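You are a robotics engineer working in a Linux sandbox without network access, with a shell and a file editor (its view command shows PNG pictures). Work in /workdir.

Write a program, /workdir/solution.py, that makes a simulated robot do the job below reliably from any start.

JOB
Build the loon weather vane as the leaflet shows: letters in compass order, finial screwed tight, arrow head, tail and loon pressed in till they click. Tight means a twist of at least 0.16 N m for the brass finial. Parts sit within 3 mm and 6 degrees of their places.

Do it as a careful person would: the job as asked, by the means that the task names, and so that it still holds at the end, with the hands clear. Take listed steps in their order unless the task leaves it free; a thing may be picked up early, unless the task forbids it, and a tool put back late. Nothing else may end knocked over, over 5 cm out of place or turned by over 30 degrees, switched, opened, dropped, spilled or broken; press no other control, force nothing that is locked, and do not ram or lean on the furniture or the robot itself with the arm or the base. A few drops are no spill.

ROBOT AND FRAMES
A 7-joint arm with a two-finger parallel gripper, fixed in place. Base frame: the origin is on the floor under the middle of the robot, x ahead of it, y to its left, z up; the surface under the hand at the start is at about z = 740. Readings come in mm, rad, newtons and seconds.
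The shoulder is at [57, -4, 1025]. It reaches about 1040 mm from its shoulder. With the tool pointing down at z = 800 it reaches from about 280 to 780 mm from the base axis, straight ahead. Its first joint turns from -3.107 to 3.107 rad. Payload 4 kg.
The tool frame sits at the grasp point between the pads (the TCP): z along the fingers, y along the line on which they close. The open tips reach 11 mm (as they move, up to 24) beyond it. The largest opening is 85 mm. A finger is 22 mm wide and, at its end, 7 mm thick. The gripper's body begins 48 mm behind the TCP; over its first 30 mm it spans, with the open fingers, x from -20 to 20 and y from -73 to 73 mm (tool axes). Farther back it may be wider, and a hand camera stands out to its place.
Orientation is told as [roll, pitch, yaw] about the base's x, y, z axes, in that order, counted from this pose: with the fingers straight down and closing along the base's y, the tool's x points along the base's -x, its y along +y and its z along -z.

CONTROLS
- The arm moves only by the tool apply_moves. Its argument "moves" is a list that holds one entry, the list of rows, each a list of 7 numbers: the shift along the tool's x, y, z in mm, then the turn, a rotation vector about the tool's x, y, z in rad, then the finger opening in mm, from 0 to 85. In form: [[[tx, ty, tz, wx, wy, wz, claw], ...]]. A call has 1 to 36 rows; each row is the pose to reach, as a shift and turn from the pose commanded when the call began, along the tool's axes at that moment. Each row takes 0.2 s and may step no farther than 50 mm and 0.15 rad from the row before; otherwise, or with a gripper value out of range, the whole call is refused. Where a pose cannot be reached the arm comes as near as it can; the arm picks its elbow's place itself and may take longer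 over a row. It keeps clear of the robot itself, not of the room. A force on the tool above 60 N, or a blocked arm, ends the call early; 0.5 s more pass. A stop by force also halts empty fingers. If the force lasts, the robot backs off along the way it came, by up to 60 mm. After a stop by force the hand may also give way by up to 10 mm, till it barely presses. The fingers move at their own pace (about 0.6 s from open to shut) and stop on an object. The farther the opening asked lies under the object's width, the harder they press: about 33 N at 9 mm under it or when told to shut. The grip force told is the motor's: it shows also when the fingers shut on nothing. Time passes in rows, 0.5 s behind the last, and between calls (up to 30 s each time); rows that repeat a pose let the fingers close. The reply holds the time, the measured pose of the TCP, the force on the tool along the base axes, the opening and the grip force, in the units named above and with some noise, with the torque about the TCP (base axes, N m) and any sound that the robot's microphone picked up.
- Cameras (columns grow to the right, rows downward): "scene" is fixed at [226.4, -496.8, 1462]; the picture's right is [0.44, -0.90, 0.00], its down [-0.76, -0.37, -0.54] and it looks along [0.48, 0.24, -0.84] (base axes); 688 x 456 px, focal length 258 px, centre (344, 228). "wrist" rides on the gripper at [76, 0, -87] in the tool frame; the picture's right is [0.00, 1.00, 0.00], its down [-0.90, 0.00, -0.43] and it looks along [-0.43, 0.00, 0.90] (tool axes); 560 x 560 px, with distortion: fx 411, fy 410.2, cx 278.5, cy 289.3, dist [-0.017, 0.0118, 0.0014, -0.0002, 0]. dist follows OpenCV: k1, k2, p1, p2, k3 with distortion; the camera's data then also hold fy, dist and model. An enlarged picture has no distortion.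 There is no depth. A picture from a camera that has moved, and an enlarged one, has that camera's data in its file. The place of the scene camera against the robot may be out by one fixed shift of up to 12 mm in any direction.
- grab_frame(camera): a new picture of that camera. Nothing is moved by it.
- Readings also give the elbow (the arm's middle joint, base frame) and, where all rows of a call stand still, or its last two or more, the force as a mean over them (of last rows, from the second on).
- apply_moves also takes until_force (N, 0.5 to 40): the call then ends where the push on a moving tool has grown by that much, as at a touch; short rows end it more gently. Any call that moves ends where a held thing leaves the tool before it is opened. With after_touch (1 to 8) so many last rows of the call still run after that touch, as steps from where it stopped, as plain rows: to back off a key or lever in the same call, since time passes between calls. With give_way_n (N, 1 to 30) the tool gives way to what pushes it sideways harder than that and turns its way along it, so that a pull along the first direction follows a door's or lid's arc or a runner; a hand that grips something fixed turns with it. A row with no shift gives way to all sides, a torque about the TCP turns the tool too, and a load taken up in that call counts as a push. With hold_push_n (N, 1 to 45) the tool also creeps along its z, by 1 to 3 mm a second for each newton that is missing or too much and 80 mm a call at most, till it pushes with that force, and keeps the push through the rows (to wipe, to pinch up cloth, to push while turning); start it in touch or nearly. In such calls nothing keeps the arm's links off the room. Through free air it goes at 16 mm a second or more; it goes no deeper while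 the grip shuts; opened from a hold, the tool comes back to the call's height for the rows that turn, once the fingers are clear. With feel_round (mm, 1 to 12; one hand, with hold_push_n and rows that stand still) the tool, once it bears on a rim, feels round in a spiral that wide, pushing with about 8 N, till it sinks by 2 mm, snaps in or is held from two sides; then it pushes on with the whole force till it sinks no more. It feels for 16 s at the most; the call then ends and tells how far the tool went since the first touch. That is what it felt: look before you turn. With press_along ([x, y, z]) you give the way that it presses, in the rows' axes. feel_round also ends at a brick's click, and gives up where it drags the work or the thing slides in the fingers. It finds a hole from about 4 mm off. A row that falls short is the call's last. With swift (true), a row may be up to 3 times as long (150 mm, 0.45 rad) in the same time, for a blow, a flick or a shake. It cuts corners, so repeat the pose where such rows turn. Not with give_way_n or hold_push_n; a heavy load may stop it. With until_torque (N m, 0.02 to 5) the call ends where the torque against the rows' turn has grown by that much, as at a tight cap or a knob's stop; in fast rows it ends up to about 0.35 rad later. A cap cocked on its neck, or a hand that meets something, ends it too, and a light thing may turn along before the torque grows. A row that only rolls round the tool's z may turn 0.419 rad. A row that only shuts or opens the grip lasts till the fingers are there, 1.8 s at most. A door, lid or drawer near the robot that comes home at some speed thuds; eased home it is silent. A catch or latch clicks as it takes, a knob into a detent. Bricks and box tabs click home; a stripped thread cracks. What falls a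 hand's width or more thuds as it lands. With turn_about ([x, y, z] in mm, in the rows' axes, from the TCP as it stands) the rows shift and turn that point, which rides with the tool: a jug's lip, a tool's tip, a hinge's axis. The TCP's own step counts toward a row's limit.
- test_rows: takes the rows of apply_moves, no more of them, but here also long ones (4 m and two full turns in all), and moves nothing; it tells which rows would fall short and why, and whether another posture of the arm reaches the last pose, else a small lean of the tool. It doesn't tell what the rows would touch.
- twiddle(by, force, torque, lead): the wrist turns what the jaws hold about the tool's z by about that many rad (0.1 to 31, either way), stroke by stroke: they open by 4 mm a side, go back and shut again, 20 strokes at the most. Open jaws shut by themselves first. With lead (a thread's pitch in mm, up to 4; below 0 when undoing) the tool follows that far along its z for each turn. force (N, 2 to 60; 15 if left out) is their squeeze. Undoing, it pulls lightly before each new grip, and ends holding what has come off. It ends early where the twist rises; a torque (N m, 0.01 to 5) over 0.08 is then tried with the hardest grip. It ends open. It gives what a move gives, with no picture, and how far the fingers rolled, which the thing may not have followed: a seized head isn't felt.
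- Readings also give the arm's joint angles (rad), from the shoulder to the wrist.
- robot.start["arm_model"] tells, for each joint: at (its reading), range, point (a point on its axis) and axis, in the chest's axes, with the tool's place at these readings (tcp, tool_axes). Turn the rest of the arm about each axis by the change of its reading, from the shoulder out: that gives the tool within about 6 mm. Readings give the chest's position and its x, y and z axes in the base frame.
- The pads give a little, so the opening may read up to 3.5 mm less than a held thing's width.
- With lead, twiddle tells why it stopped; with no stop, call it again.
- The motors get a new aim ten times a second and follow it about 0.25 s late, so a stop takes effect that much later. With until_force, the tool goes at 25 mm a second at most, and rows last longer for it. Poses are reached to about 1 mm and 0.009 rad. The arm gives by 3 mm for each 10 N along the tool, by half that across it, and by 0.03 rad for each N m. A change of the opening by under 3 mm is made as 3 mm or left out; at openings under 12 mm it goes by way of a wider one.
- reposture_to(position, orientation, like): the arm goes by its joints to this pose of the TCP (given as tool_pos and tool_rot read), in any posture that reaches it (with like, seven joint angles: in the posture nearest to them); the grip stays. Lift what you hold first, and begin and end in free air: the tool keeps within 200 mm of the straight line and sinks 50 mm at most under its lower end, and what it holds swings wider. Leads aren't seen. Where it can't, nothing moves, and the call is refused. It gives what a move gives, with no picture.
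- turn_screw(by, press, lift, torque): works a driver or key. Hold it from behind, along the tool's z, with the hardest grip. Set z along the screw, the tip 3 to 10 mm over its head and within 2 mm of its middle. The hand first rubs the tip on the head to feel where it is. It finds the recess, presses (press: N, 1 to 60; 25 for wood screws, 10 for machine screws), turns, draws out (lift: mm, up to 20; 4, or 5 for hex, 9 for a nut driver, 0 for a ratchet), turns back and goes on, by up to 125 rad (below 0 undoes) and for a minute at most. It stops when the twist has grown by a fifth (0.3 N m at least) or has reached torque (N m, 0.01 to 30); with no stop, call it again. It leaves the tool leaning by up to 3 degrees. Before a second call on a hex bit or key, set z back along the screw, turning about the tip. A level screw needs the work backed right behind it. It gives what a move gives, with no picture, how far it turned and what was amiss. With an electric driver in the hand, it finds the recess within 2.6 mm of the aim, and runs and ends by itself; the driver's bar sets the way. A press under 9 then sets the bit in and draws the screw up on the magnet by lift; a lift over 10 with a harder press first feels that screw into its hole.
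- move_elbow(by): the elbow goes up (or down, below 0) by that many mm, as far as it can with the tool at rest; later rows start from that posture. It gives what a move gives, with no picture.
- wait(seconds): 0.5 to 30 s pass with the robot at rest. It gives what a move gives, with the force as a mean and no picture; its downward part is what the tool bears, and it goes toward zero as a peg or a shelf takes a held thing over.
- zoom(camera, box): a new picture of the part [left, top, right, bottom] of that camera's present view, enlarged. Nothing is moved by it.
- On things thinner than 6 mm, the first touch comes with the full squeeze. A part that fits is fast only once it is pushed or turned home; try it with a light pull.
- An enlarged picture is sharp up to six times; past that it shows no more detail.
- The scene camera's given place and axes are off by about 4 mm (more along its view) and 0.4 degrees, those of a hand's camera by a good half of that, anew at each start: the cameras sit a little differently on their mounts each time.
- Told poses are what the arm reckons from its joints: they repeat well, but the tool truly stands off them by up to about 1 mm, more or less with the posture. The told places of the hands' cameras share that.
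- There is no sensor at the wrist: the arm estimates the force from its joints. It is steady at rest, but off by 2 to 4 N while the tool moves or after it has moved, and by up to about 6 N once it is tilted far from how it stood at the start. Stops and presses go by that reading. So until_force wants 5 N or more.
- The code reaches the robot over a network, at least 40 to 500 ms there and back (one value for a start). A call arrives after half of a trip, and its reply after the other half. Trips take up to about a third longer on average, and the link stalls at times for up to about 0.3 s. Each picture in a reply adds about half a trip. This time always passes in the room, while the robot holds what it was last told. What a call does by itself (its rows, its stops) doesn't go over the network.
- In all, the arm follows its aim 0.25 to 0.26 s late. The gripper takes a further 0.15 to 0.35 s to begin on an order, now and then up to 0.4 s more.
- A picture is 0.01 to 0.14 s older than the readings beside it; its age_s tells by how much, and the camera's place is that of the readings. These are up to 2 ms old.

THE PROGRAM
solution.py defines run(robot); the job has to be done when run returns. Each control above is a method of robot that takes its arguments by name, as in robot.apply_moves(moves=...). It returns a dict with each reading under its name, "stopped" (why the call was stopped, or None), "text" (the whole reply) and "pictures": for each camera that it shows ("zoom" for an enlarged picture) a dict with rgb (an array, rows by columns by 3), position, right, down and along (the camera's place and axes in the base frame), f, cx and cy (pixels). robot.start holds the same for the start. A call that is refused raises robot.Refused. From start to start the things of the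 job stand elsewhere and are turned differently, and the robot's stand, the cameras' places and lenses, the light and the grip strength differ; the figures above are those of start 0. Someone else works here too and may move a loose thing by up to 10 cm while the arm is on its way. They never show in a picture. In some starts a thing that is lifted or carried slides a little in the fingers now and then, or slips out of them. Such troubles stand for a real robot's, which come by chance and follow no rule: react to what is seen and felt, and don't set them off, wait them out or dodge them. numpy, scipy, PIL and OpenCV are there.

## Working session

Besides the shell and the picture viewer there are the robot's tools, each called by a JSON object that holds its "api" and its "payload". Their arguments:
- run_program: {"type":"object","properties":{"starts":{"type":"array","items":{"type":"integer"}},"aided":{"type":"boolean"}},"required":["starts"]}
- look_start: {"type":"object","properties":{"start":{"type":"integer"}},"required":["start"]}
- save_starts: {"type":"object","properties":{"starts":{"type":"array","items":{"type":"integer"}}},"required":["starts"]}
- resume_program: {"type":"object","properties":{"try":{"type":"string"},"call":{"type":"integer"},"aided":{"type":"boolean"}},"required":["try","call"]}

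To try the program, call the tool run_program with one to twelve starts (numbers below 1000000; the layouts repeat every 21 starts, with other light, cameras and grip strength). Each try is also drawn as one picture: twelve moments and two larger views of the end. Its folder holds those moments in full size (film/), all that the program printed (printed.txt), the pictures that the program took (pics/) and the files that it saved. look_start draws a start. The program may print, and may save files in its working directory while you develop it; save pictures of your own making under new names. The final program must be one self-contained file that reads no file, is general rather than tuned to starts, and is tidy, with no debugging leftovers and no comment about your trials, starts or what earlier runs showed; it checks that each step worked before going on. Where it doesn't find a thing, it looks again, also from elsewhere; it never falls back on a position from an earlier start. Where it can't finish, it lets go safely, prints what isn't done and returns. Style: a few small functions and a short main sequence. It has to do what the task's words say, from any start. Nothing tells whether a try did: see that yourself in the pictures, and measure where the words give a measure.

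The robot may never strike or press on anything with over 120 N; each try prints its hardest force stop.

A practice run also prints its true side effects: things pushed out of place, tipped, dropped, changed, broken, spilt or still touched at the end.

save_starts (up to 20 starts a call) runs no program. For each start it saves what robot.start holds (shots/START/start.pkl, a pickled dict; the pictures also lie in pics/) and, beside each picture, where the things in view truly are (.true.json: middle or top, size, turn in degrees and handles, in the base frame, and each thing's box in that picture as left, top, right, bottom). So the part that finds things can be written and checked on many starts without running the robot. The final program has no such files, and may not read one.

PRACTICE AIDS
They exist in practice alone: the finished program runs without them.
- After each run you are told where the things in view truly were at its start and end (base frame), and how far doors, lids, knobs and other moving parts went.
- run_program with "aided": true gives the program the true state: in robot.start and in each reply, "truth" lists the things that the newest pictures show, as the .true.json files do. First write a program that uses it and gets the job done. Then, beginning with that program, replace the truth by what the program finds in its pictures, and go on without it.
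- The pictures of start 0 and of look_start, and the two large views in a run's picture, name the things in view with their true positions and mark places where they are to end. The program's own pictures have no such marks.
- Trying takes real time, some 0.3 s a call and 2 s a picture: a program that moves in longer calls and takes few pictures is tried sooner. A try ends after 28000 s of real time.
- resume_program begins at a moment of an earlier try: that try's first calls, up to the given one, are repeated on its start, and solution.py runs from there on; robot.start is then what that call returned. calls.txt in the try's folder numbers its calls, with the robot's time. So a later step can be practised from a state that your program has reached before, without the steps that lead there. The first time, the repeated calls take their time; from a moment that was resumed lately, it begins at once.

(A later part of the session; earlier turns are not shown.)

```bash
cd /workdir && wc -l src/*.py && cat src/a_head.py src/b_shapes.py src/e_plan.py
```

```text
   87 src/a_head.py
  163 src/b_shapes.py
  192 src/c_vision.py
  102 src/d_hand.py
  317 src/e_plan.py
  161 src/f_arm.py
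  354 src/g_find.py
  180 src/h_job.py
  296 src/i_main.py
 1852 total
"""Builds the loon weather vane as its leaflet shows.

Lengths are in mm, angles in rad, poses are 4x4 matrices in the robot's base frame.
"""
import functools
import itertools
from dataclasses import dataclass

import cv2
import numpy as np
from scipy import fft
from scipy.spatial import ConvexHull, cKDTree
from scipy.spatial.transform import Rotation

PI = np.pi
UP = np.array([0.0, 0.0, 1.0])
TABLE_TOP, TABLE_SIZE = 740.0, (715.0, 1240.0)


class Setback(Exception):
    """A step did not go as planned."""


# ---------------------------------------------------------------- poses

def shift(x=0.0, y=0.0, z=0.0):
    pose = np.eye(4)
    pose[:3, 3] = x, y, z
    return pose


def turn(axis, angle):
    i, j = {"x": (1, 2), "y": (2, 0), "z": (0, 1)}[axis]
    pose = np.eye(4)
    pose[i, i] = pose[j, j] = np.cos(angle)
    pose[j, i], pose[i, j] = np.sin(angle), -np.sin(angle)
    return pose


def twist(vector):
    """The pose that has this shift and rotation vector."""
    pose = shift(*vector[:3])
    pose[:3, :3] = Rotation.from_rotvec(vector[3:]).as_matrix()
    return pose


def untwist(pose):
    return np.r_[pose[:3, 3], Rotation.from_matrix(pose[:3, :3]).as_rotvec()]


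def inverse(pose):
    back = np.eye(4)
    back[:3, :3] = pose[:3, :3].T
    back[:3, 3] = -back[:3, :3] @ pose[:3, 3]
    return back


def apply(pose, points):
    return np.asarray(points, float) @ pose[:3, :3].T + pose[:3, 3]


def unit(vectors):
    return vectors / (np.linalg.norm(vectors, axis=-1, keepdims=True) + 1e-12)


def grid_on(pose, half_x, half_y, cell):
    """Points in rows along the pose's x and columns along its y."""
    xs, ys = np.meshgrid(*[np.arange(-half, half + cell / 2, cell) for half in (half_x, half_y)], indexing="ij")
    return apply(pose, np.stack([xs, ys, 0 * xs], -1))


def wrap(angle, period=2 * PI):
    return (angle + period / 2) % period - period / 2


def yaw_of(pose):
    return np.arctan2(pose[1, 0], pose[0, 0])


def upright(pose):
    return pose[2, 2] > 0.99


def angle_between(a, b):
    return np.linalg.norm(untwist(inverse(a) @ b)[3:])


# ---------------------------------------------------------------- shapes
# A piece is a stack of rings, each with the same number of corners.

def lathe(profile, sides=32):
    """A round piece about z from its (radius, z) profile."""
    angles = np.arange(sides) * 2 * PI / sides
    return np.array([[(r * np.cos(a), r * np.sin(a), z) for a in angles] for r, z in profile])


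def block(profile, x=0.0):
    """A rectangular piece from its (length, width, z) profile."""
    corners = (1, 1), (-1, 1), (-1, -1), (1, -1)
    return np.array([[(x + i * l / 2, j * w / 2, z) for i, j in corners] for l, w, z in profile])


def box(length, width, low, high, x=0.0):
    return block([(0, 0, low), (length, width, low), (length, width, high), (0, 0, high)], x)


def socket(length, width, wall, floor, high, x=0.0):
    outer = length + 2 * wall, width + 2 * wall
    return block([(0, 0, 0), (*outer, 0), (*outer, high), (length, width, high), (length, width, floor),
                  (0, 0, floor)], x)


def plate(outline, thickness):
    """A flat piece from its convex (x, z) outline."""
    outline = np.array(outline, float)
    middle = np.tile(outline.mean(0), (len(outline), 1))
    layers = (middle, -1), (outline, -1), (outline, 1), (middle, 1)
    return np.array([np.insert(ring, 1, side * thickness / 2, axis=1) for ring, side in layers])


def stroke(x0, z0, x1, z1, width=6.0):
    a, b = np.array([x0, z0], float), np.array([x1, z1], float)
    across = unit(b - a)[::-1] * [-width / 2, width / 2]
    return plate([a - across, b - across, b + across, a + across], 7.15)


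def tab(thickness):
    return block([(0, 0, -14), (9.6, thickness - 2.4, -14), (12, thickness, -12.8), (12, thickness, 0), (0, 0, 0)])


def bored(outside, bore):
    """A round piece with a chamfered bore from its outer profile."""
    high = outside[-1][1]
    return lathe([(bore + 1, 0), *outside, (bore + 1, high), (bore, high - 1), (bore, 1), (bore + 1, 0)])


def ball(radius, collar, high, bore):
    angles = np.linspace(-1, 1, 13) * np.arccos(collar / radius)
    belly = [(radius * np.cos(a), high / 2 + radius * np.sin(a)) for a in angles]
    return bored([(collar, 0), *belly, (collar, high)], bore)


def letter(*strokes):
    return [tab(8), box(22, 9, 0, 7)] + [stroke(*s) for s in strokes]


class Shape:
    """The triangles, edges and surface points of a set of pieces."""

    def __init__(self, pieces):
        self.pieces = pieces
        triangles, edges = [], []
        for rings in pieces:
            beside = np.roll(rings, -1, axis=1)
            a, b, c, d = rings[:-1], beside[:-1], beside[1:], rings[1:]
            areas = np.cross(c - a, d - b)
            normals = unit(areas) * np.sign(np.sum(areas * (a + b + c + d)))
            triangles += [np.stack(corners, -2).reshape(-1, 3, 3) for corners in ((a, b, c), (a, c, d))]
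            edges += [np.stack([a, b, normals, np.roll(normals, 1, 0)], -2).reshape(-1, 4, 3),
                      np.stack([a, d, normals, np.roll(normals, 1, 1)], -2).reshape(-1, 4, 3)]
        triangles, edges = np.concatenate(triangles), np.concatenate(edges)
        sides = triangles[:, 1:] - triangles[:, :1]
        self.triangles = triangles[np.linalg.norm(np.cross(sides[:, 0], sides[:, 1]), axis=1) > 1e-6]
        self.edges = edges[np.linalg.norm(edges[:, 1] - edges[:, 0], axis=1) > 1e-6]
        self.corners = np.unique(self.triangles.reshape(-1, 3), axis=0)
        self.middle = (self.corners.min(0) + self.corners.max(0)) / 2
        self.radius = np.linalg.norm(self.corners - self.middle, axis=1).max()
        self.points = self._surface()

    def _surface(self):
        spacing, points = max(4.0, self.radius / 20), []
        for triangle in self.triangles:
            count = int(np.linalg.norm(triangle - np.roll(triangle, 1, 0), axis=1).max() / spacing) + 1
            i, j = np.triu_indices(count + 1)
            points.append(np.c_[i, j - i, count - j] @ triangle / count)
        points = np.concatenate(points)
        return points[np.unique(np.round(points / spacing), axis=0, return_index=True)[1]]

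    def drop_seams(self):
        """Leaves out the stretches of edges that lie on another piece, as those don't show on a flat part."""
        edges, shares = np.repeat(self.edges[None], 10, axis=0), np.linspace(0, 1, 11)[:, None, None]
        ends = (1 - shares) * self.edges[:, 0] + shares * self.edges[:, 1]
        edges[:, :, 0], edges[:, :, 1] = ends[:-1], ends[1:]
        hulls, middles = [ConvexHull(piece.reshape(-1, 3)).equations for piece in self.pieces], (ends[:-1] + ends[1:]) / 2
        self.edges = edges[sum((middles @ hull[:, :3].T + hull[:, 3]).max(-1) < 0.2 for hull in hulls) == 1]


CROSS_REACH = 98.0
ORNAMENT_PLACES = {"tail": -135.0, "loon": 75.0, "head": 135.0}
CROSS_ARM = [box(76, 9.25, 4.25, 16, x=50.3), socket(12.8, 8.8, 3.5, 3, 20, x=CROSS_REACH)]
SHAPES = {name: Shape(pieces) for name, pieces in {
    "mast": [box(160, 160, 0, 8), lathe([(0, 8), (40, 8), (20, 20), (14, 40), (0, 40)]),
             block([(0, 0, 40), (12, 12, 40), (12, 12, 106), (8, 8, 111), (0, 0, 111)]),
             lathe([(0, 106), (5, 106), (5, 223.5), (3.5, 225), (2.9, 225), (2.9, 235.8), (2, 237), (0, 237)], 16)],
    "large ball": [ball(27, 15, 51, 9)],
    "cross": [block([(12.8, 12.8, 0), (24.8, 24.8, 0), (24.8, 24.8, 20), (12.8, 12.8, 20), (12.8, 12.8, 0)])]
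    + [apply(turn("z", k * PI / 2), piece) for k in range(4) for piece in CROSS_ARM],
    "N": letter((-14, 7, -14, 47), (14, 7, 14, 47), (-14, 45, 14, 9)),
    "E": letter((-14, 7, -14, 47), (-17, 10, 17, 10), (-17, 27, 11, 27), (-17, 44, 17, 44)),
    "S": letter((-17, 10, 14, 10), (14, 9, 14, 28), (-14, 27, 14, 27), (-14, 26, -14, 45), (-14, 44, 17, 44)),
    "W": letter((-20, 47, -10.5, 7), (-10.5, 7, 0, 37), (0, 37, 10.5, 7), (10.5, 7, 20, 47)),
    "small ball": [ball(19, 12, 35, 5.5)],
    "sleeve": [bored([(9.6, 0), (10, 0.4), (10, 40.6), (9.6, 41)], 5.5)],
    "shaft": [bored([(12, 0), (12, 28)], 5.5), box(114, 8, 5, 15, x=-68.5), box(54, 8, 5, 15, x=38.5),
              box(41, 8, 5, 15, x=105)] + [socket(12.6, 6.6, 3.5, 3, 20, x) for x in ORNAMENT_PLACES.values()],
    "ring": [bored([(10.6, 0), (11, 0.4), (11, 8.6), (10.6, 9)], 5.5)],
    "finial": [lathe([(0, 13), (3, 13), (3, 0.8), (3.8, 0), (8.5, 0), (9, 0.5), (9, 12), (9.5, 12), (13.7, 15.5),
                      (13.7, 27), (5.5, 34), (1, 46), (0, 46)], 24)],
    "tail": [tab(6), box(18, 10, 0, 8), box(5, 7.5, 1, 8.25, x=-11.5),
             plate([(-12, -10), (-12, 5.75), (-28.5, 15), (-66, 15), (-53, -10)], 7.4),
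             plate([(-12, -10), (-12, -25.75), (-28.5, -35), (-66, -35), (-53, -10)], 7.4)],
    "loon": [tab(6), box(18, 10, 0, 8),
             plate([(-46, 13), (-36, 8), (22, 8), (28, 14), (24, 22), (4, 28), (-18, 27), (-36, 20)], 12),
             plate([(13, 22), (26, 20), (24, 38), (13, 38)], 10),
             plate([(11, 38), (26, 36), (33, 41), (28, 49), (19, 51), (12, 47)], 11),
             plate([(30, 38), (48, 42), (30, 45)], 5)],
    "head": [tab(6), box(18, 9.8, 0, 8), box(3, 7.5, 1, 9, x=10.5), plate([(11.5, -30), (54.5, -8), (11.5, 14)], 7.6)],
    "leaflet": [apply(shift(0, -95, 1) @ turn("x", -0.47), box(420, 2, 0, 297)), box(420, 193, 0, 2)],
    "letter stand": [box(70, 44, -24, -14), box(24, 20, -14, 0)],
    "ornament stand": [box(100, 44, -46, -36), box(21, 15, -36, 0)],
}.items()}
STACK = {"large ball": 40, "cross": 91, "small ball": 111, "sleeve": 146, "shaft": 187, "ring": 215, "finial": 225}
MAST_TOP, TAB_LENGTH, SOCKET_TOP = 237.0, 14.0, 20.0
ORDER = ("large ball", "cross", *"WSEN", "small ball", "sleeve", "shaft", "ring", "finial", "head", "tail", "loon")
STANDS = {**dict.fromkeys("NESW", "letter stand"), **dict.fromkeys(ORNAMENT_PLACES, "ornament stand")}
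HOSTS = {**dict.fromkeys(STACK, "mast"), **dict.fromkeys("NESW", "cross"), **dict.fromkeys(ORNAMENT_PLACES, "shaft")}
ROUND = ("large ball", "small ball", "sleeve", "ring", "finial")
TURNS = {"mast": 4, "cross": 4, **dict.fromkeys(ROUND, 24)}
for flat_part in STANDS:
    SHAPES[flat_part].drop_seams()


def middle_of(name, pose):
    return apply(pose, SHAPES[name].middle)


def stand_height(name):
    return -SHAPES[STANDS[name]].corners[:, 2].min()


def in_stand(name, pose):
    return name in STANDS and upright(pose) and abs(pose[2, 3] - TABLE_TOP - stand_height(name)) < 7


def turned_alike(name, pose):
    """The poses in which the part looks the same."""
    count = TURNS.get(name, 1)
    return [pose @ turn("z", 2 * PI * k / count) for k in range(count)]


# ---------------------------------------------------------------- choosing grasps and routes

FINGER_ROOM, RELEASE_ROOM, STANDOFF, LIFT, RETREAT = 14, 8, 75, 35, 40


def solids(things, without=None):
    """The shape and pose of each thing on the table."""
    return [(SHAPES[name.split(":")[0]], pose) for name, pose in things.items() if name not in (without, "table")]


class Obstacles:
    """The things that have been seen, the table's top, and the wall and fence beyond the table's edges."""

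    def __init__(self, things, without=None, least_gap=1.0):
        clouds = [np.full((1, 3), 1e4)] + [apply(pose, shape.points) for shape, pose in solids(things, without)]
        self.points, self.firsts = np.concatenate(clouds), np.cumsum([0] + [len(cloud) for cloud in clouds[:-1]])
        self.to_table, self.least_gap = inverse(things["table"]), least_gap

    def room_gaps(self, tool, bodies):
        """How near the bodies come to the wall, the fence and the table's top."""
        corners = apply(self.to_table @ tool, bodies.corners)
        return np.r_[np.array(TABLE_SIZE) / 2 - corners[:, :2].max(0), corners[:, 2].min()]

    def gaps(self, tool, bodies, most=30.0):
        """How near the bodies and the forearm come to each obstacle; the last is the table's top."""
        distances = bodies.distances(apply(inverse(tool), self.points), most)
        along = apply(inverse(links_at(joints_for(tool))[1]), self.points)
        along[:, 2] -= np.clip(along[:, 2], -FOREARM, 0)
        distances = np.minimum(distances, np.sqrt(np.einsum("ij,ij->i", along, along)) - 55)
        return np.r_[np.minimum.reduceat(distances, self.firsts), self.room_gaps(tool, bodies)]

    def strain(self, tools, bodies):
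        """A cost for the arm's posture at these poses; infinite where one is out of reach or outside the room."""
        if self.room_gaps(tools[0], bodies).min() < self.least_gap + 0.4 or leeway(tools[0]) <= 0:
            return np.inf
        spare = min(leeway(tool) for tool in tools)
        return max(1 - spare / 0.4, 0) ** 2 + 2 * max(1 - spare / 0.12, 0) if spare > 0 else np.inf

    def crowding(self, tools, bodies):
        """A cost for how near to things these poses are; infinite where one touches something."""
        gaps = np.inf
        for tool in tools:
            gaps = np.minimum(gaps, self.gaps(tool, bodies))
            if gaps.min() < self.least_gap:
                return np.inf
        return np.sum(np.maximum(1 - gaps[:-1] / 25, 0) ** 3)

    def easiest(self, options, bodies, limit=np.inf):
        """The cost and the choice of the easiest option; each is a choice, its own cost and the poses it needs."""
        best = limit, None
        options = [(cost + self.strain(tools, bodies), choice, tools) for choice, cost, tools in options]
        for cost, choice, tools in sorted(options, key=lambda option: option[0]):
            if cost < best[0]:
                best = min(best, (cost + self.crowding(tools, bodies), choice), key=lambda option: option[0])
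        return best


@dataclass
class Pinch:
    """Where the pads may take a part: the hand comes from these headings, best with this lean and depth of grip."""
    width: int
    point: tuple
    headings: tuple
    lean: float = 0.0
    depth: float = 17.0
    cost: float = 0.0
    slant: float = 0.0
    corners: tuple = (0,)


@dataclass
class Grasp:
    tool: np.ndarray
    width: int
    cost: float


FACES, EDGES, CORNERS = (0, PI), (PI / 2, -PI / 2), (-8, 0, 8)


def by_edges(width, x, z, slant=0.0, cost=3.0):
    """A pinch across a flat part's outline, for which a corner of the pads will do."""
    return Pinch(width, (x, 0, z), EDGES, 0.6, 6, cost, slant, CORNERS)


def calipers(name):
    """Pinches between opposite points of a flat part's outline, for getting it out of a tight spot."""
    points, pinches = np.unique(SHAPES[name].points[:, ::2].round(), axis=0), []
    for slant in np.arange(2, 11) * PI / 12:
        way, across = np.array([np.cos(slant), -np.sin(slant)]), np.array([np.sin(slant), np.cos(slant)])
        along = points @ way
        pairs = itertools.product(points[along < along.min() + 1.5], points[along > along.max() - 1.5])
        a, b = min(pairs, key=lambda pair: abs((pair[1] - pair[0]) @ across))
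        if abs((b - a) @ across) < 8 and np.ptp(along) < 77:
            pinches.append(by_edges(round(np.ptp(along)), *(a + b) / 2, slant, 5))
    return pinches


def askew(z, depth, widths):
    """Pinches of a lying round part that close more and more along its axis; widths are given by slant."""
    return [Pinch(width, (0, 0, z), EDGES, 1.2, depth, 3, slant) for slant, width in widths.items()]


PINCHES = {
    "large ball": [Pinch(53, (0, 0, 25.5), (0,), 0.7, 11), *askew(25.5, 11, {0.5: 53, 1.05: 59, PI / 2: 51})],
    "cross": [Pinch(10, (x, 0, 12), FACES, 0, 10, x / 80) for x in (30, 48, 66)],
    **{name: [Pinch(8, (0, 0, 28), FACES), by_edges(width, 0, z), by_edges(12, 0, -9, 0, 5), *calipers(name)]
       for name, width, z in (("N", 34, 36), ("E", 34, 43), ("S", 34, 43), ("W", 46, 44))},
    "small ball": [Pinch(37, (0, 0, 17.5), (0,), 0.5, 11), *askew(17.5, 11, {0.5: 37, 1.05: 42, PI / 2: 35})],
    "sleeve": [Pinch(20, (0, 0, 26), (0,), 0.4), Pinch(20, (0, 0, 26), (0,), 0.7, 10, 1.5, 0, CORNERS),
               by_edges(41, 0, 20.5, PI / 2)],
    "shaft": [*(Pinch(8, (x, 0, 11), FACES, 0, 8.5) for x in (-29, 29)),
              Pinch(24, (0, 0, 23), tuple(np.arange(8) * PI / 4), 0, 6, 2.5, 0, CORNERS),
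              *(by_edges(10, x, 10, PI / 2) for x in (-29, 29))],
    "ring": [Pinch(22, (0, 0, 7), (0,), 0, 5.5), Pinch(22, (0, 0, 4.5), (0,), 0.6, 5, 2, 0, CORNERS)],
    "finial": [Pinch(27, (0, 0, 21), (0,)), *askew(23, 11, {PI / 2: 46})],
    "tail": [Pinch(8, (-26, 0, 3), FACES, 0, 17), Pinch(10, (0, 0, 6), FACES, 0, 4.5, 2),
             by_edges(75, -28.5, 9), *calipers("tail")],
    "loon": [Pinch(12, (0, 0, 20), FACES, 0, 11), by_edges(74, -9, 14), by_edges(19, -22, 17, PI / 2), *calipers("loon")],
    "head": [Pinch(8, (26, 0, -2), FACES, 0, 14), Pinch(10, (0, 0, 6), FACES, 0, 4.5, 2),
             by_edges(65, 23, 1.5, 0.245), *calipers("head")],
}


@functools.lru_cache(maxsize=None)
def grasps_of(name):
    """The grasps that leave the hand clear of the part itself, the best first."""
    grasps, leans = [], np.arange(-23, 25) * PI / 24
    for pinch in PINCHES[name]:
        hand = hand_at(min(pinch.width + RELEASE_ROOM, WIDEST))
        for heading, lean, corner, share in itertools.product(pinch.headings, leans, pinch.corners, (1, 0.85, 0.7, 0.5)):
            tool = shift(*pinch.point) @ turn("y", pinch.slant) @ aimed(heading, lean)
            tool = tool @ shift(corner, 0, share * pinch.depth - tip_at(pinch.width))
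            cost = pinch.cost + 0.5 * abs(lean - pinch.lean) + np.clip(-lean, 0, 1) + 1.2 * (1 - share)
            if hand.distances(apply(inverse(tool), SHAPES[name].points), 5.0).min() > 0:
                grasps.append(Grasp(tool, pinch.width, cost))
    return sorted(grasps, key=lambda grasp: grasp.cost)


def shun(name, failed):
    """Makes the grasps that are much like one that has failed less welcome."""
    for grasp in grasps_of(name):
        grasp.cost += 1.0 * (grasp.width == failed.width and angle_between(grasp.tool, failed.tool) < 0.1)
    grasps_of(name).sort(key=lambda grasp: grasp.cost)


def backed_off(tool, distance):
    return tool @ shift(z=-distance)


def handy(poses, grasp):
    """The poses, each with its tool and a cost, in which the fingers come from above and close about level."""
    tools = np.reshape(poses, (-1, 4, 4)) @ grasp.tool
    return [(poses[k], tools[k], 3 * abs(tools[k, 2, 1]))
            for k in np.flatnonzero((tools[:, 2, 2] < 0.15) & (np.abs(tools[:, 2, 1]) < 0.55))]


def picking(obstacles, poses, grasp, limit=np.inf):
    """The cost of taking a part with this grasp, and the best of its alike poses to take it by."""
    options = [(pose, cost, [tool, backed_off(tool, 30), backed_off(tool, STANDOFF), shift(z=LIFT) @ tool])
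               for pose, tool, cost in handy(poses, grasp)]
    return obstacles.easiest(options, hand_at(min(grasp.width + FINGER_ROOM, WIDEST), grasp.width), limit)


def placing(obstacles, seats, grasp, rise, limit=np.inf):
    """The cost of lowering a part by rise with this grasp and letting go, and the best of the seats for it."""
    options = [(seat, cost, [shift(z=z) @ tool for z in np.linspace(0, rise, 2 + int(rise / 35))]
                + [backed_off(tool, RETREAT / 2), backed_off(tool, RETREAT)]) for seat, tool, cost in handy(seats, grasp)]
    return obstacles.easiest(options, hand_at(min(grasp.width + RELEASE_ROOM, WIDEST), grasp.width), limit)


@dataclass
class Move:
    """How a part is taken from the pose in which it lies and brought to one of the seats."""
    cost: float
    grasp: Grasp
    pose: np.ndarray
    seats: list


def lying_alike(name, pose):
    """The poses in which the part looks the same, also end for end."""
    poses = turned_alike(name, pose)
    if name in ROUND and name != "finial" and not upright(pose):
        poses += turned_alike(name, pose @ shift(z=2 * SHAPES[name].middle[2]) @ turn("x", PI))
    return poses


def choose_move(things, name, seats, rise, grasps=None):
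    """The easiest move that lowers the part by rise onto one of the seats, if there is any."""
    obstacles, poses, best = Obstacles(things, name), lying_alike(name, things[name]), None
    for grasp in grasps or grasps_of(name):
        limit = (best.cost if best else np.inf) - grasp.cost
        if limit <= 0:
            break
        taking, pose = picking(obstacles, poses, grasp, limit) if handy(seats, grasp) else (np.inf, None)
        if pose is not None:
            setting, seat = placing(obstacles, seats, grasp, rise, limit - taking)
            if seat is not None:
                best = Move(grasp.cost + taking + setting, grasp, pose, seats)
    return best


def free_places(things, name):
    """The places on the table that are in easy reach and farthest from all things."""
    points = Obstacles(things, name).points
    needed = np.linalg.norm(SHAPES[name].corners[:, :2], axis=1).max() + 15
    spots = grid_on(things["table"], *np.array(TABLE_SIZE) / 2 - np.maximum((80, 130), 0.8 * needed), 20).reshape(-1, 3)
    room = cKDTree(points[:, :2]).query(spots[:, :2])[0]
    merit = np.minimum(room, needed + 80) - 0.25 * np.abs(np.linalg.norm((spots - SHOULDER)[:, :2], axis=1) - 560)
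    places = []
    for spot in spots[room > needed][np.argsort(-merit[room > needed])]:
        if len(places) < 3 and all(np.linalg.norm(spot - place) > 150 for place in places):
            places.append(spot)
    return places


def standing_stops(things, name, places):
    """The poses in which a part can be left upright: well into a stand where it has room, else at the places."""
    if name not in STANDS:
        return [shift(*place) @ turn("z", k * PI / 6) for place in places for k in range(max(12 // TURNS.get(name, 1), 1))]
    others = Obstacles({key: pose for key, pose in things.items() if ":" not in key}, name).points
    stops = [pose @ shift(z=5) @ turn("z", yaw) for key, pose in things.items() if key.startswith(STANDS[name])
             for yaw in (0, PI)]
    return [stop for stop in stops if Bodies([apply(stop, SHAPES[name].corners)]).distances(others, 9.0).min() > 4]


def choose_detour(things, name, goes_on):
    """A move that stands the part up so that goes_on(things) holds, or else lays it down so that this can follow."""
    obstacles, poses = Obstacles(things, name), lying_alike(name, things[name])
    grasps = [grasp for grasp in grasps_of(name) if picking(obstacles, poses, grasp)[1] is not None]
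    places = free_places(things, name)
    standing = (stop for stop in standing_stops(things, name, places) if goes_on({**things, name: stop}))
    standing = list(itertools.islice(standing, 6))
    for stop in standing if grasps else ():
        move = choose_move(things, name, turned_alike(name, stop), 25, grasps)
        if move:
            return move
    as_it_lies = shift(*-middle_of(name, things[name])[:2]) @ things[name]
    as_it_lies = shift(z=-apply(as_it_lies, SHAPES[name].corners)[:, 2].min()) @ as_it_lies
    standing = [seat for stop in standing for seat in turned_alike(name, stop)]
    for place, k in itertools.product(places if grasps else (), (0, 6, 3, 9, 1, 7, 4, 10, 2, 8, 5, 11)):
        stop = shift(*place) @ turn("z", k * PI / 6) @ as_it_lies
        later, move = {**things, name: stop}, choose_move(things, name, lying_alike(name, stop), 25, grasps)
        if move and (standing and choose_move(later, name, standing, 25) or goes_on(later)):
            return move
    raise Setback(f"the {name} lies where no grasp leads on")


def between(start, goal, step=45.0, angle=0.14):
    """The poses of a straight move, without its start."""
    change = untwist(inverse(start) @ goal)
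    count = int(max(np.linalg.norm(change[:3]) / step, np.linalg.norm(change[3:]) / angle)) + 1
    return [start @ twist(change * k / count) for k in range(1, count + 1)]


def raised(tool, height):
    """The pose lifted to this height, then drawn in and tilted as far as the reach and the joints demand."""
    tool = shift(z=max(height - tool[2, 3], 0)) @ tool
    wrist = apply(tool, (0, 0, -WRIST)) - SHOULDER
    excess = np.hypot(*wrist[:2]) - np.sqrt(EASY_REACH ** 2 - wrist[2] ** 2)
    joints = joints_for(shift(*-max(excess, 0) * unit(wrist[:2])) @ tool)
    return links_at(np.clip(joints, *JOINT_RANGES.T))[2]


def climb(tool, height):
    return [raised(tool, z) for z in np.linspace(tool[2, 3], height, 2 + int(abs(height - tool[2, 3]) / 35))[1:]
            if z > tool[2, 3]]


def sweep(start, goal):
    """The poses of a move in which all joints turn evenly, with both ends."""
    first, last = joints_for(start), joints_for(goal)
    for count in itertools.count(int(np.abs(last - first).max() / 0.14) + 2):
        tools = [links_at(joints)[2] for joints in np.linspace(first, last, count)]
        if all(len(between(a, b)) == 1 for a, b in zip(tools, tools[1:])):
            return tools


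def shortfall(obstacles, bodies, tools, wanted):
    """How much nearer than wanted the bodies come to anything on their way; near things, the steps are short."""
    gaps = [obstacles.gaps(tool, bodies) for tool in tools]
    for k in range(1, len(tools)):
        if min(*gaps[k - 1][:-3], *gaps[k][:-3]) < 28:
            gaps += [obstacles.gaps(tool, bodies) for tool in between(tools[k - 1], tools[k], 7, 0.04)[:-1]]
    return np.max(wanted - gaps)


def way_out(obstacles, bodies, tool, wanted):
    """The shortest retreat, along the fingers or level, after which the way up is clear; it begins at the tool."""
    ways, retreats = [-tool[:3, 2]] + [turn("z", k * PI / 4)[:3, 0] for k in range(8)], []
    for steps, way in [(0, UP), *itertools.product((2, 4, 6, 9), ways)]:
        retreat = [shift(*20 * step * way) @ tool for step in range(steps + 1)]
        if steps == 0 or leeway(retreat[-1]) > 0:
            retreats.append((shortfall(obstacles, bodies, retreat + climb(retreat[-1], TABLE_TOP + 330), wanted), retreat))
            if retreats[-1][0] <= 0:
                break
    return min(retreats, key=lambda retreat: retreat[0])[1]


def find_route(obstacles, bodies, start, goal):
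    """The lowest way out, up, across and down that keeps clear of everything, or else the clearest one."""
    wanted = np.minimum(np.minimum(obstacles.gaps(start, bodies), obstacles.gaps(goal, bodies)) - 1, 25)
    if np.linalg.norm(start[:3, 3] - goal[:3, 3]) < 120 and shortfall(obstacles, bodies, sweep(start, goal), wanted) <= 0:
        return sweep(start, goal)[1:]
    ends, routes = [way_out(obstacles, bodies, tool, np.minimum(wanted, 8)) for tool in (start, goal)], []
    roomy = np.r_[np.full(len(wanted) - 3, 25), wanted[-3:]]
    for height in TABLE_TOP + np.arange(6, 13) * 35:
        up, down = [end + climb(end[-1], height) for end in ends]
        across = sweep(up[-1], down[-1])
        routes.append((shortfall(obstacles, bodies, across, roomy), up[:-1] + across + down[-2::-1]))
        if routes[-1][0] <= 0:
            break
    for _, route in sorted(routes, key=lambda route: route[0]):
        if shortfall(obstacles, bodies, route, np.minimum(wanted, 3)) <= 0:
            return route[1:] or route
    raise Setback("no clear way for the arm")
```

```bash
cd /workdir && cat src/f_arm.py src/h_job.py
```

```text
# ---------------------------------------------------------------- the robot

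def camera_of(picture):
    pose = shift(*picture["position"])
    pose[:3, :3] = Rotation.from_matrix(np.array([picture[k] for k in ("right", "down", "along")]).T).as_matrix()
    return pose


class Arm:
    """The robot, with what it knows of the things around it and of the part in its fingers."""

    def __init__(self, robot):
        self.robot, self.reading, self.opening, self.sounds = robot, robot.start, WIDEST, ""
        self.lens = robot.start["pictures"]["wrist"]
        self.mount = inverse(self.tool) @ camera_of(self.lens)
        self.things, self.lost, self.fallen, self.built, self.north = {}, {}, set(), [], None
        self.held, self.grasp, self.in_hand, self.tracing = None, None, None, None

    @property
    def tool(self):
        pose = shift(*self.reading["tool_pos"])
        pose[:3, :3] = Rotation.from_euler("xyz", self.reading["tool_rot"]).as_matrix()
        return pose @ turn("y", PI)

    @property
    def width(self):
        return self.reading["grip_width"]

    def note(self, name, pose):
        """Takes in a thing's new pose; what is built on it moves along."""
        for part in self.built:
            if name in (HOSTS[part], "mast"):
                self.things[part] = pose @ inverse(self.things[name]) @ self.things[part]
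        self.things[name] = pose

    def find(self, name, pose):
        """Takes in where a lost thing is, and with a part that stands in a holder, where that is."""
        del self.lost[name]
        self.note(name, pose)
        if in_stand(name, pose):
            self.things[f"{STANDS[name]}:{name}"] = shift(*pose[:3, 3]) @ turn("z", yaw_of(pose))

    def lose(self, name, fallen=False):
        """Notes that a thing has to be looked for, and where it was last."""
        self.lost[name] = middle_of(name, self.things[name] if name == "mast" else self.things.pop(name))
        if fallen:
            self.fallen.add(name)

    def command(self, control, **arguments):
        """Gives a command; tells whether it ran to its end."""
        self.reading = getattr(self.robot, control)(**arguments)
        self.sounds += self.reading.get("heard") or ""
        if self.held:
            self.things[self.held] = self.tool @ self.in_hand
            if self.width < 3:
                name, self.held = self.held, None
                self.lose(name, fallen=True)
                raise Setback(f"the {name} slipped out of the fingers")
        return not self.reading["stopped"]

    def follow(self, tools, **options):
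        """Moves through these poses and comes to rest; tells whether the last was reached without a stop."""
        tools = [step for a, b in zip([self.tool] + tools, tools) for step in between(a, b, 48, 0.145)] + tools[-1:] * 3
        for first in range(0, len(tools), 36):
            start, part = tools[first - 1] if first else self.tool, tools[first:first + 36]
            rows = [[*untwist(inverse(start) @ tool), self.opening] for tool in part]
            if not self.command("apply_moves", moves=[np.array(rows).tolist()], **options):
                self.command("wait", seconds=0.6)
                return False
            if np.linalg.norm(self.tool[:3, 3] - part[-1][:3, 3]) > 12 or angle_between(self.tool, part[-1]) > 0.08:
                return False
        return True

    def slide(self, goal, step=45.0, **options):
        return self.follow(between(self.tool, goal, step), **options)

    def settle(self, goal, tolerance=0.5):
        """Goes to a nearby pose and creeps up on what friction leaves of the way."""
        for share in (1, 0.7, 0.6, 0.5):
            error = untwist(inverse(self.tool) @ goal)
            if np.linalg.norm(error[:3]) < tolerance and np.linalg.norm(error[3:]) < 0.01:
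                return
            self.slide(self.tool @ twist(share * error), 20)

    def bodies(self):
        hand = hand_at(round(self.width))
        return Bodies(hand.groups + [apply(self.in_hand, SHAPES[self.held].points)]) if self.held else hand

    def travel(self, goal):
        if self.twisted():
            self.rise()
        if not self.follow(find_route(Obstacles(self.things, self.held), self.bodies(), self.tool, goal)):
            raise Setback("the arm stopped on its way")
        self.raise_elbow()

    def twisted(self):
        """Tells whether the arm has drifted far from the posture that the plans assume."""
        return np.abs(self.reading["joint angles"] - np.insert(joints_for(self.tool), 2, 0.0)).max() > 1.3

    def raise_elbow(self):
        if np.linalg.norm(self.reading["elbow"] - links_at(joints_for(self.tool))[0][:3, 3]) > 80:
            self.command("move_elbow", by=200)
            self.command("wait", seconds=0.5)

    def rise(self):
        """Goes up into free air and there takes the posture that the plans assume."""
        obstacles, bodies = Obstacles(self.things, self.held), self.bodies()
        way = way_out(obstacles, bodies, self.tool, np.minimum(obstacles.gaps(self.tool, bodies) - 1, 8))
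        self.follow(way + climb(way[-1], TABLE_TOP + 420))
        self.raise_elbow()
        if self.twisted() and self.tool[2, 3] > TABLE_TOP + 340:
            goal = raised(self.tool, TABLE_TOP + 420)
            angles = Rotation.from_matrix((goal @ turn("y", PI))[:3, :3]).as_euler("xyz")
            self.command("reposture_to", position=goal[:3, 3].tolist(), orientation=angles.tolist(),
                         like=np.insert(joints_for(goal), 2, 0.0).tolist())

    def grip(self, opening):
        self.opening = min(opening, WIDEST)
        self.command("apply_moves", moves=[[[0, 0, 0, 0, 0, 0, self.opening]] * 2])

    def expected_view(self, tool):
        """The hand's camera with the tool at this pose, for planning what to look at."""
        return View(self.lens["rgb"], tool @ self.mount, self.lens["f"], (self.lens["cx"], self.lens["cy"]))

    def zoom(self, box):
        picture = self.robot.zoom(camera="wrist", box=box.tolist())["pictures"]["zoom"]
        return View(picture["rgb"], self.tool @ self.mount, picture["f"], (picture["cx"] - 0.5, picture["cy"] - 0.5))

    def look(self, point, size, name=None):
        """An enlarged picture of size mm around a point, which knows what may hide the thing of this name."""
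        whole = self.expected_view(self.tool)
        side = len(whole.rgb)
        half = np.clip(whole.scale(point) * size / 2, side / 12, side / 2)
        middle = np.clip(whole.project(point), half, side - half)
        view = self.zoom(np.clip(np.r_[middle - half, middle + half], 0, side))
        if name:
            view.focus, view.depth = point, size
            view.screens = np.concatenate([self.screens(name), self.hand_screens(self.tool, name != self.held)])
        return view

    def screens(self, without):
        """The triangles of all things but one, and but the one in the hand."""
        others = {name: pose for name, pose in self.things.items() if name != self.held}
        return np.concatenate([np.empty((0, 3, 3))] + [apply(pose, shape.triangles) for shape, pose in solids(others, without)])

    def hand_screens(self, tool, with_part=True):
        part = [apply(self.in_hand, SHAPES[self.held].triangles)] if self.held and with_part else []
        return apply(tool, np.concatenate([fingers_at(round(self.width)).triangles] + part))

    def calibrate(self):
        """Finds the camera's true place on the hand from its view of the open pads."""
        tool, pads = self.tool, finger_pads(self.width)
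        views = [self.look(apply(tool, (3, y, -3)), 55) for y in (-45, 45)]
        pose, share = fit(pads, tool, views, (5, 5, 5, 0, 0, 0), tool)
        for _ in range(2):
            pose, share = fine_fit(pads, pose, views, np.array([3, 3, 3, 0.01, 0.01, 0.01]), tool)
        if share > 0.7:
            self.mount = inverse(pose) @ tool @ self.mount
        return share > 0.7




# ---------------------------------------------------------------- handling parts

CLEAR = 0.5


def measure(arm, name, spread, frame=None, least=CLEAR):
    """Looks at a thing and corrects its pose if it shows clearly; tells whether it did."""
    shape, pose = SHAPES[name], arm.things[name]
    view = arm.look(middle_of(name, pose), 2 * shape.radius + 25, name)
    pose, share = fit(shape, pose, [view], spread, frame)
    if share > least:
        arm.note(name, pose)
    return share > least


def view_held(arm):
    name, shape = arm.held, SHAPES[arm.held]
    if shape.radius > 100:
        return arm.look(apply(arm.tool, (0, 0, 12)), 130, name)
    return arm.look(middle_of(name, arm.things[name]), 2 * shape.radius + 25, name)


def refit_held(arm, shape, view, least, slide=9):
    """Takes the held part to have slid if that fits the picture clearly better; tells whether it shows.

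    The picture hardly tells a shift along the line of sight, so slides other than up or down are tried last.
    """
    pose, rolls = arm.things[arm.held], 0.1 if "ball" in arm.held else 0.003
    pads = arm.tool @ shift(z=12) @ turn("y", np.arctan2(-arm.tool[2, 0], -arm.tool[2, 2]))
    best = fine_fit(shape, pose, [view], np.array([0.1, 0.3, 0.1, 0.003, 0.002, 0.003]), pads)[1]
    seen = best > least
    for spread, gain in (((0.3, 0.3, slide, rolls, slide / 23, rolls), 0.15), ((7, 0.3, 7, rolls, 0.65, rolls), 0.25)):
        moved, share = fit(shape, pose, [view], spread, pads) if best + gain < 1 else (pose, 0)
        if share > max(best + gain, least):
            arm.things[arm.held], arm.in_hand, seen = moved, inverse(arm.tool) @ moved, True
        best = max(best, share)
    return seen


def measure_held(arm):
    """Finds how the part lies between the pads now; tells whether it shows."""
    view = view_held(arm)
    return refit_held(arm, arm.tracing, view, 0.6) or refit_held(arm, SHAPES[arm.held], view, CLEAR)


def take_hold(arm, name, grasp):
    """Notes how the part lies between the pads and traces its edges, by which a later slide will show."""
    askew = untwist(inverse(arm.tool) @ arm.things[name] @ grasp.tool)
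    arm.held, arm.grasp, arm.in_hand = name, grasp, twist(askew * (1, 0, 1, 0, 1, 0)) @ inverse(grasp.tool)
    arm.things[name] = arm.tool @ arm.in_hand
    view = view_held(arm)
    seen = refit_held(arm, SHAPES[name], view, CLEAR, 1.5)
    arm.tracing = Tracing(SHAPES[name], arm.things[name], view) if seen else SHAPES[name]


def aim_at(arm, name, reach):
    """Corrects where a resting part is and how it is turned; if it isn't there, nor are those in the same holder."""
    pose = arm.things[name]
    if not measure(arm, name, (reach, reach, 0, 0, 0, 0 if name in ROUND and upright(pose) else 0.13)):
        mates = [other for other in STANDS if STANDS[other] == STANDS.get(name) and name not in arm.fallen]
        for other in {name, *mates} & arm.things.keys() - set(arm.built):
            arm.lose(other)
        raise Setback(f"the {name} isn't where it was")


def reach_for(arm, name, grasp):
    """Brings the open fingers round a part and shuts them."""
    arm.grip(grasp.width + FINGER_ROOM)
    arm.travel(backed_off(arm.things[name] @ grasp.tool, STANDOFF))
    aim_at(arm, name, 10)
    arm.slide(backed_off(arm.things[name] @ grasp.tool, 35))
    aim_at(arm, name, 2)
    tool = arm.things[name] @ grasp.tool
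    arm.settle(backed_off(tool, 35), 1.5)
    if arm.slide(tool, 5, until_force=10):
        arm.settle(tool, 0.8)
    if np.linalg.norm(arm.tool[:3, 3] - tool[:3, 3]) < 3:
        arm.grip(0)
        if abs(arm.width - grasp.width) < 4:
            return
        arm.grip(grasp.width + FINGER_ROOM)
    arm.slide(backed_off(tool, STANDOFF), 15)
    shun(name, grasp)
    if name not in arm.built:
        arm.lose(name, fallen=True)
    raise Setback(f"missed the {name}")


def pick(arm, name, move):
    arm.things[name] = move.pose
    reach_for(arm, name, move.grasp)
    take_hold(arm, name, move.grasp)
    arm.slide(shift(z=LIFT) @ arm.tool, 12)


def release(arm):
    arm.held = None
    arm.grip(arm.width + RELEASE_ROOM + 1)
    arm.slide(backed_off(arm.tool, RETREAT), 15)


def hover_over(arm, seats, rise, margin=0):
    """Carries the held part to rise above the seat that is easiest for the way it is held; gives that seat."""
    grasp = Grasp(inverse(arm.in_hand), round(arm.width), 0)
    seat = placing(Obstacles(arm.things, arm.held, -2.0), seats, grasp, rise)[1]
    if seat is None:
        raise Setback(f"can't bring the {arm.held} to its place as it is held")
    goal = shift(z=rise) @ seat @ grasp.tool
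    arm.travel(raised(goal, goal[2, 3] + margin) if margin else goal)
    if not measure_held(arm) and not measure_held(arm):
        raise Setback(f"can't see how the {arm.held} lies in the fingers")
    return seat


def bring_down(arm, seat, depth, forces, enough):
    """Lowers the held part from just above its entry until it bears; tells whether it came near enough to the seat.

    It tries the forces in turn, since a tab that wedges in a tipped socket goes on under a firmer push.
    """
    goal = seat @ inverse(arm.in_hand)
    arm.settle(shift(z=depth + 4) @ goal)
    for force in forces:
        arm.slide(shift(z=-7) @ goal, 3 if depth < 45 else 5, until_force=force)
        measure_held(arm)
        if arm.things[arm.held][2, 3] - seat[2, 3] < enough:
            return True
    return False


def nudges(arm, seat):
    """Yields the seat and places around it, for a part that has landed on a rim."""
    along, across = unit(np.cross(arm.tool[:3, 1], UP)), arm.tool[:3, 1]
    for step in (0 * along, 2 * along, -2 * along, 2 * across, -2 * across, 4 * along, -4 * along):
        yield shift(*step) @ seat


def set_down(arm, seats):
    """Puts the held part on the table or into a stand."""
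    name = arm.held
    seat = hover_over(arm, seats, 25)
    slotted, hover = in_stand(name, seat), arm.tool
    for seat in nudges(arm, seat):
        if bring_down(arm, seat, TAB_LENGTH - 2 if slotted else 2, [6], 1 if slotted else 12):
            release(arm)
            arm.things[name] = shift(*seat[:2, 3], TABLE_TOP) @ turn("z", yaw_of(seat)) @ rests(name, False)[0] if slotted else seat
            return arm.fallen.add(name)
        arm.slide(shift(z=hover[2, 3] - arm.tool[2, 3]) @ arm.tool, 5)
    raise Setback(f"can't set the {name} down")


def lay_aside(arm):
    """Lowers the held part onto a free place, however it lies in the fingers, and lets go."""
    name, obstacles, bodies = arm.held, Obstacles(arm.things, arm.held), arm.bodies()
    options = []
    for place, heading, lean in itertools.product(free_places(arm.things, name), range(12), np.arange(-3, 4) * 0.3):
        tool = aimed(heading * PI / 6, lean)
        points = apply(tool @ arm.in_hand, SHAPES[name].corners)
        tool = shift(*place - (*points.mean(0)[:2], points[:, 2].min() - 25)) @ tool
        options.append((tool, np.ptp(points[:, 2]) / 20, [tool]))
    tool = obstacles.easiest(options, bodies)[1]
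    if tool is None:
        raise Setback(f"found no place for the {name}")
    arm.travel(tool)
    arm.slide(shift(z=-45) @ tool, 3, until_force=6)
    release(arm)
    arm.lose(name, fallen=True)


def put_away(arm):
    """Frees the fingers of a part that is held badly, standing it up if that can be done."""
    name = arm.held
    shun(name, arm.grasp)
    stops = standing_stops(arm.things, name, free_places(arm.things, name))
    try:
        set_down(arm, [seat for stop in stops for seat in turned_alike(name, stop)])
    except Setback:
        if arm.held:
            lay_aside(arm)
```

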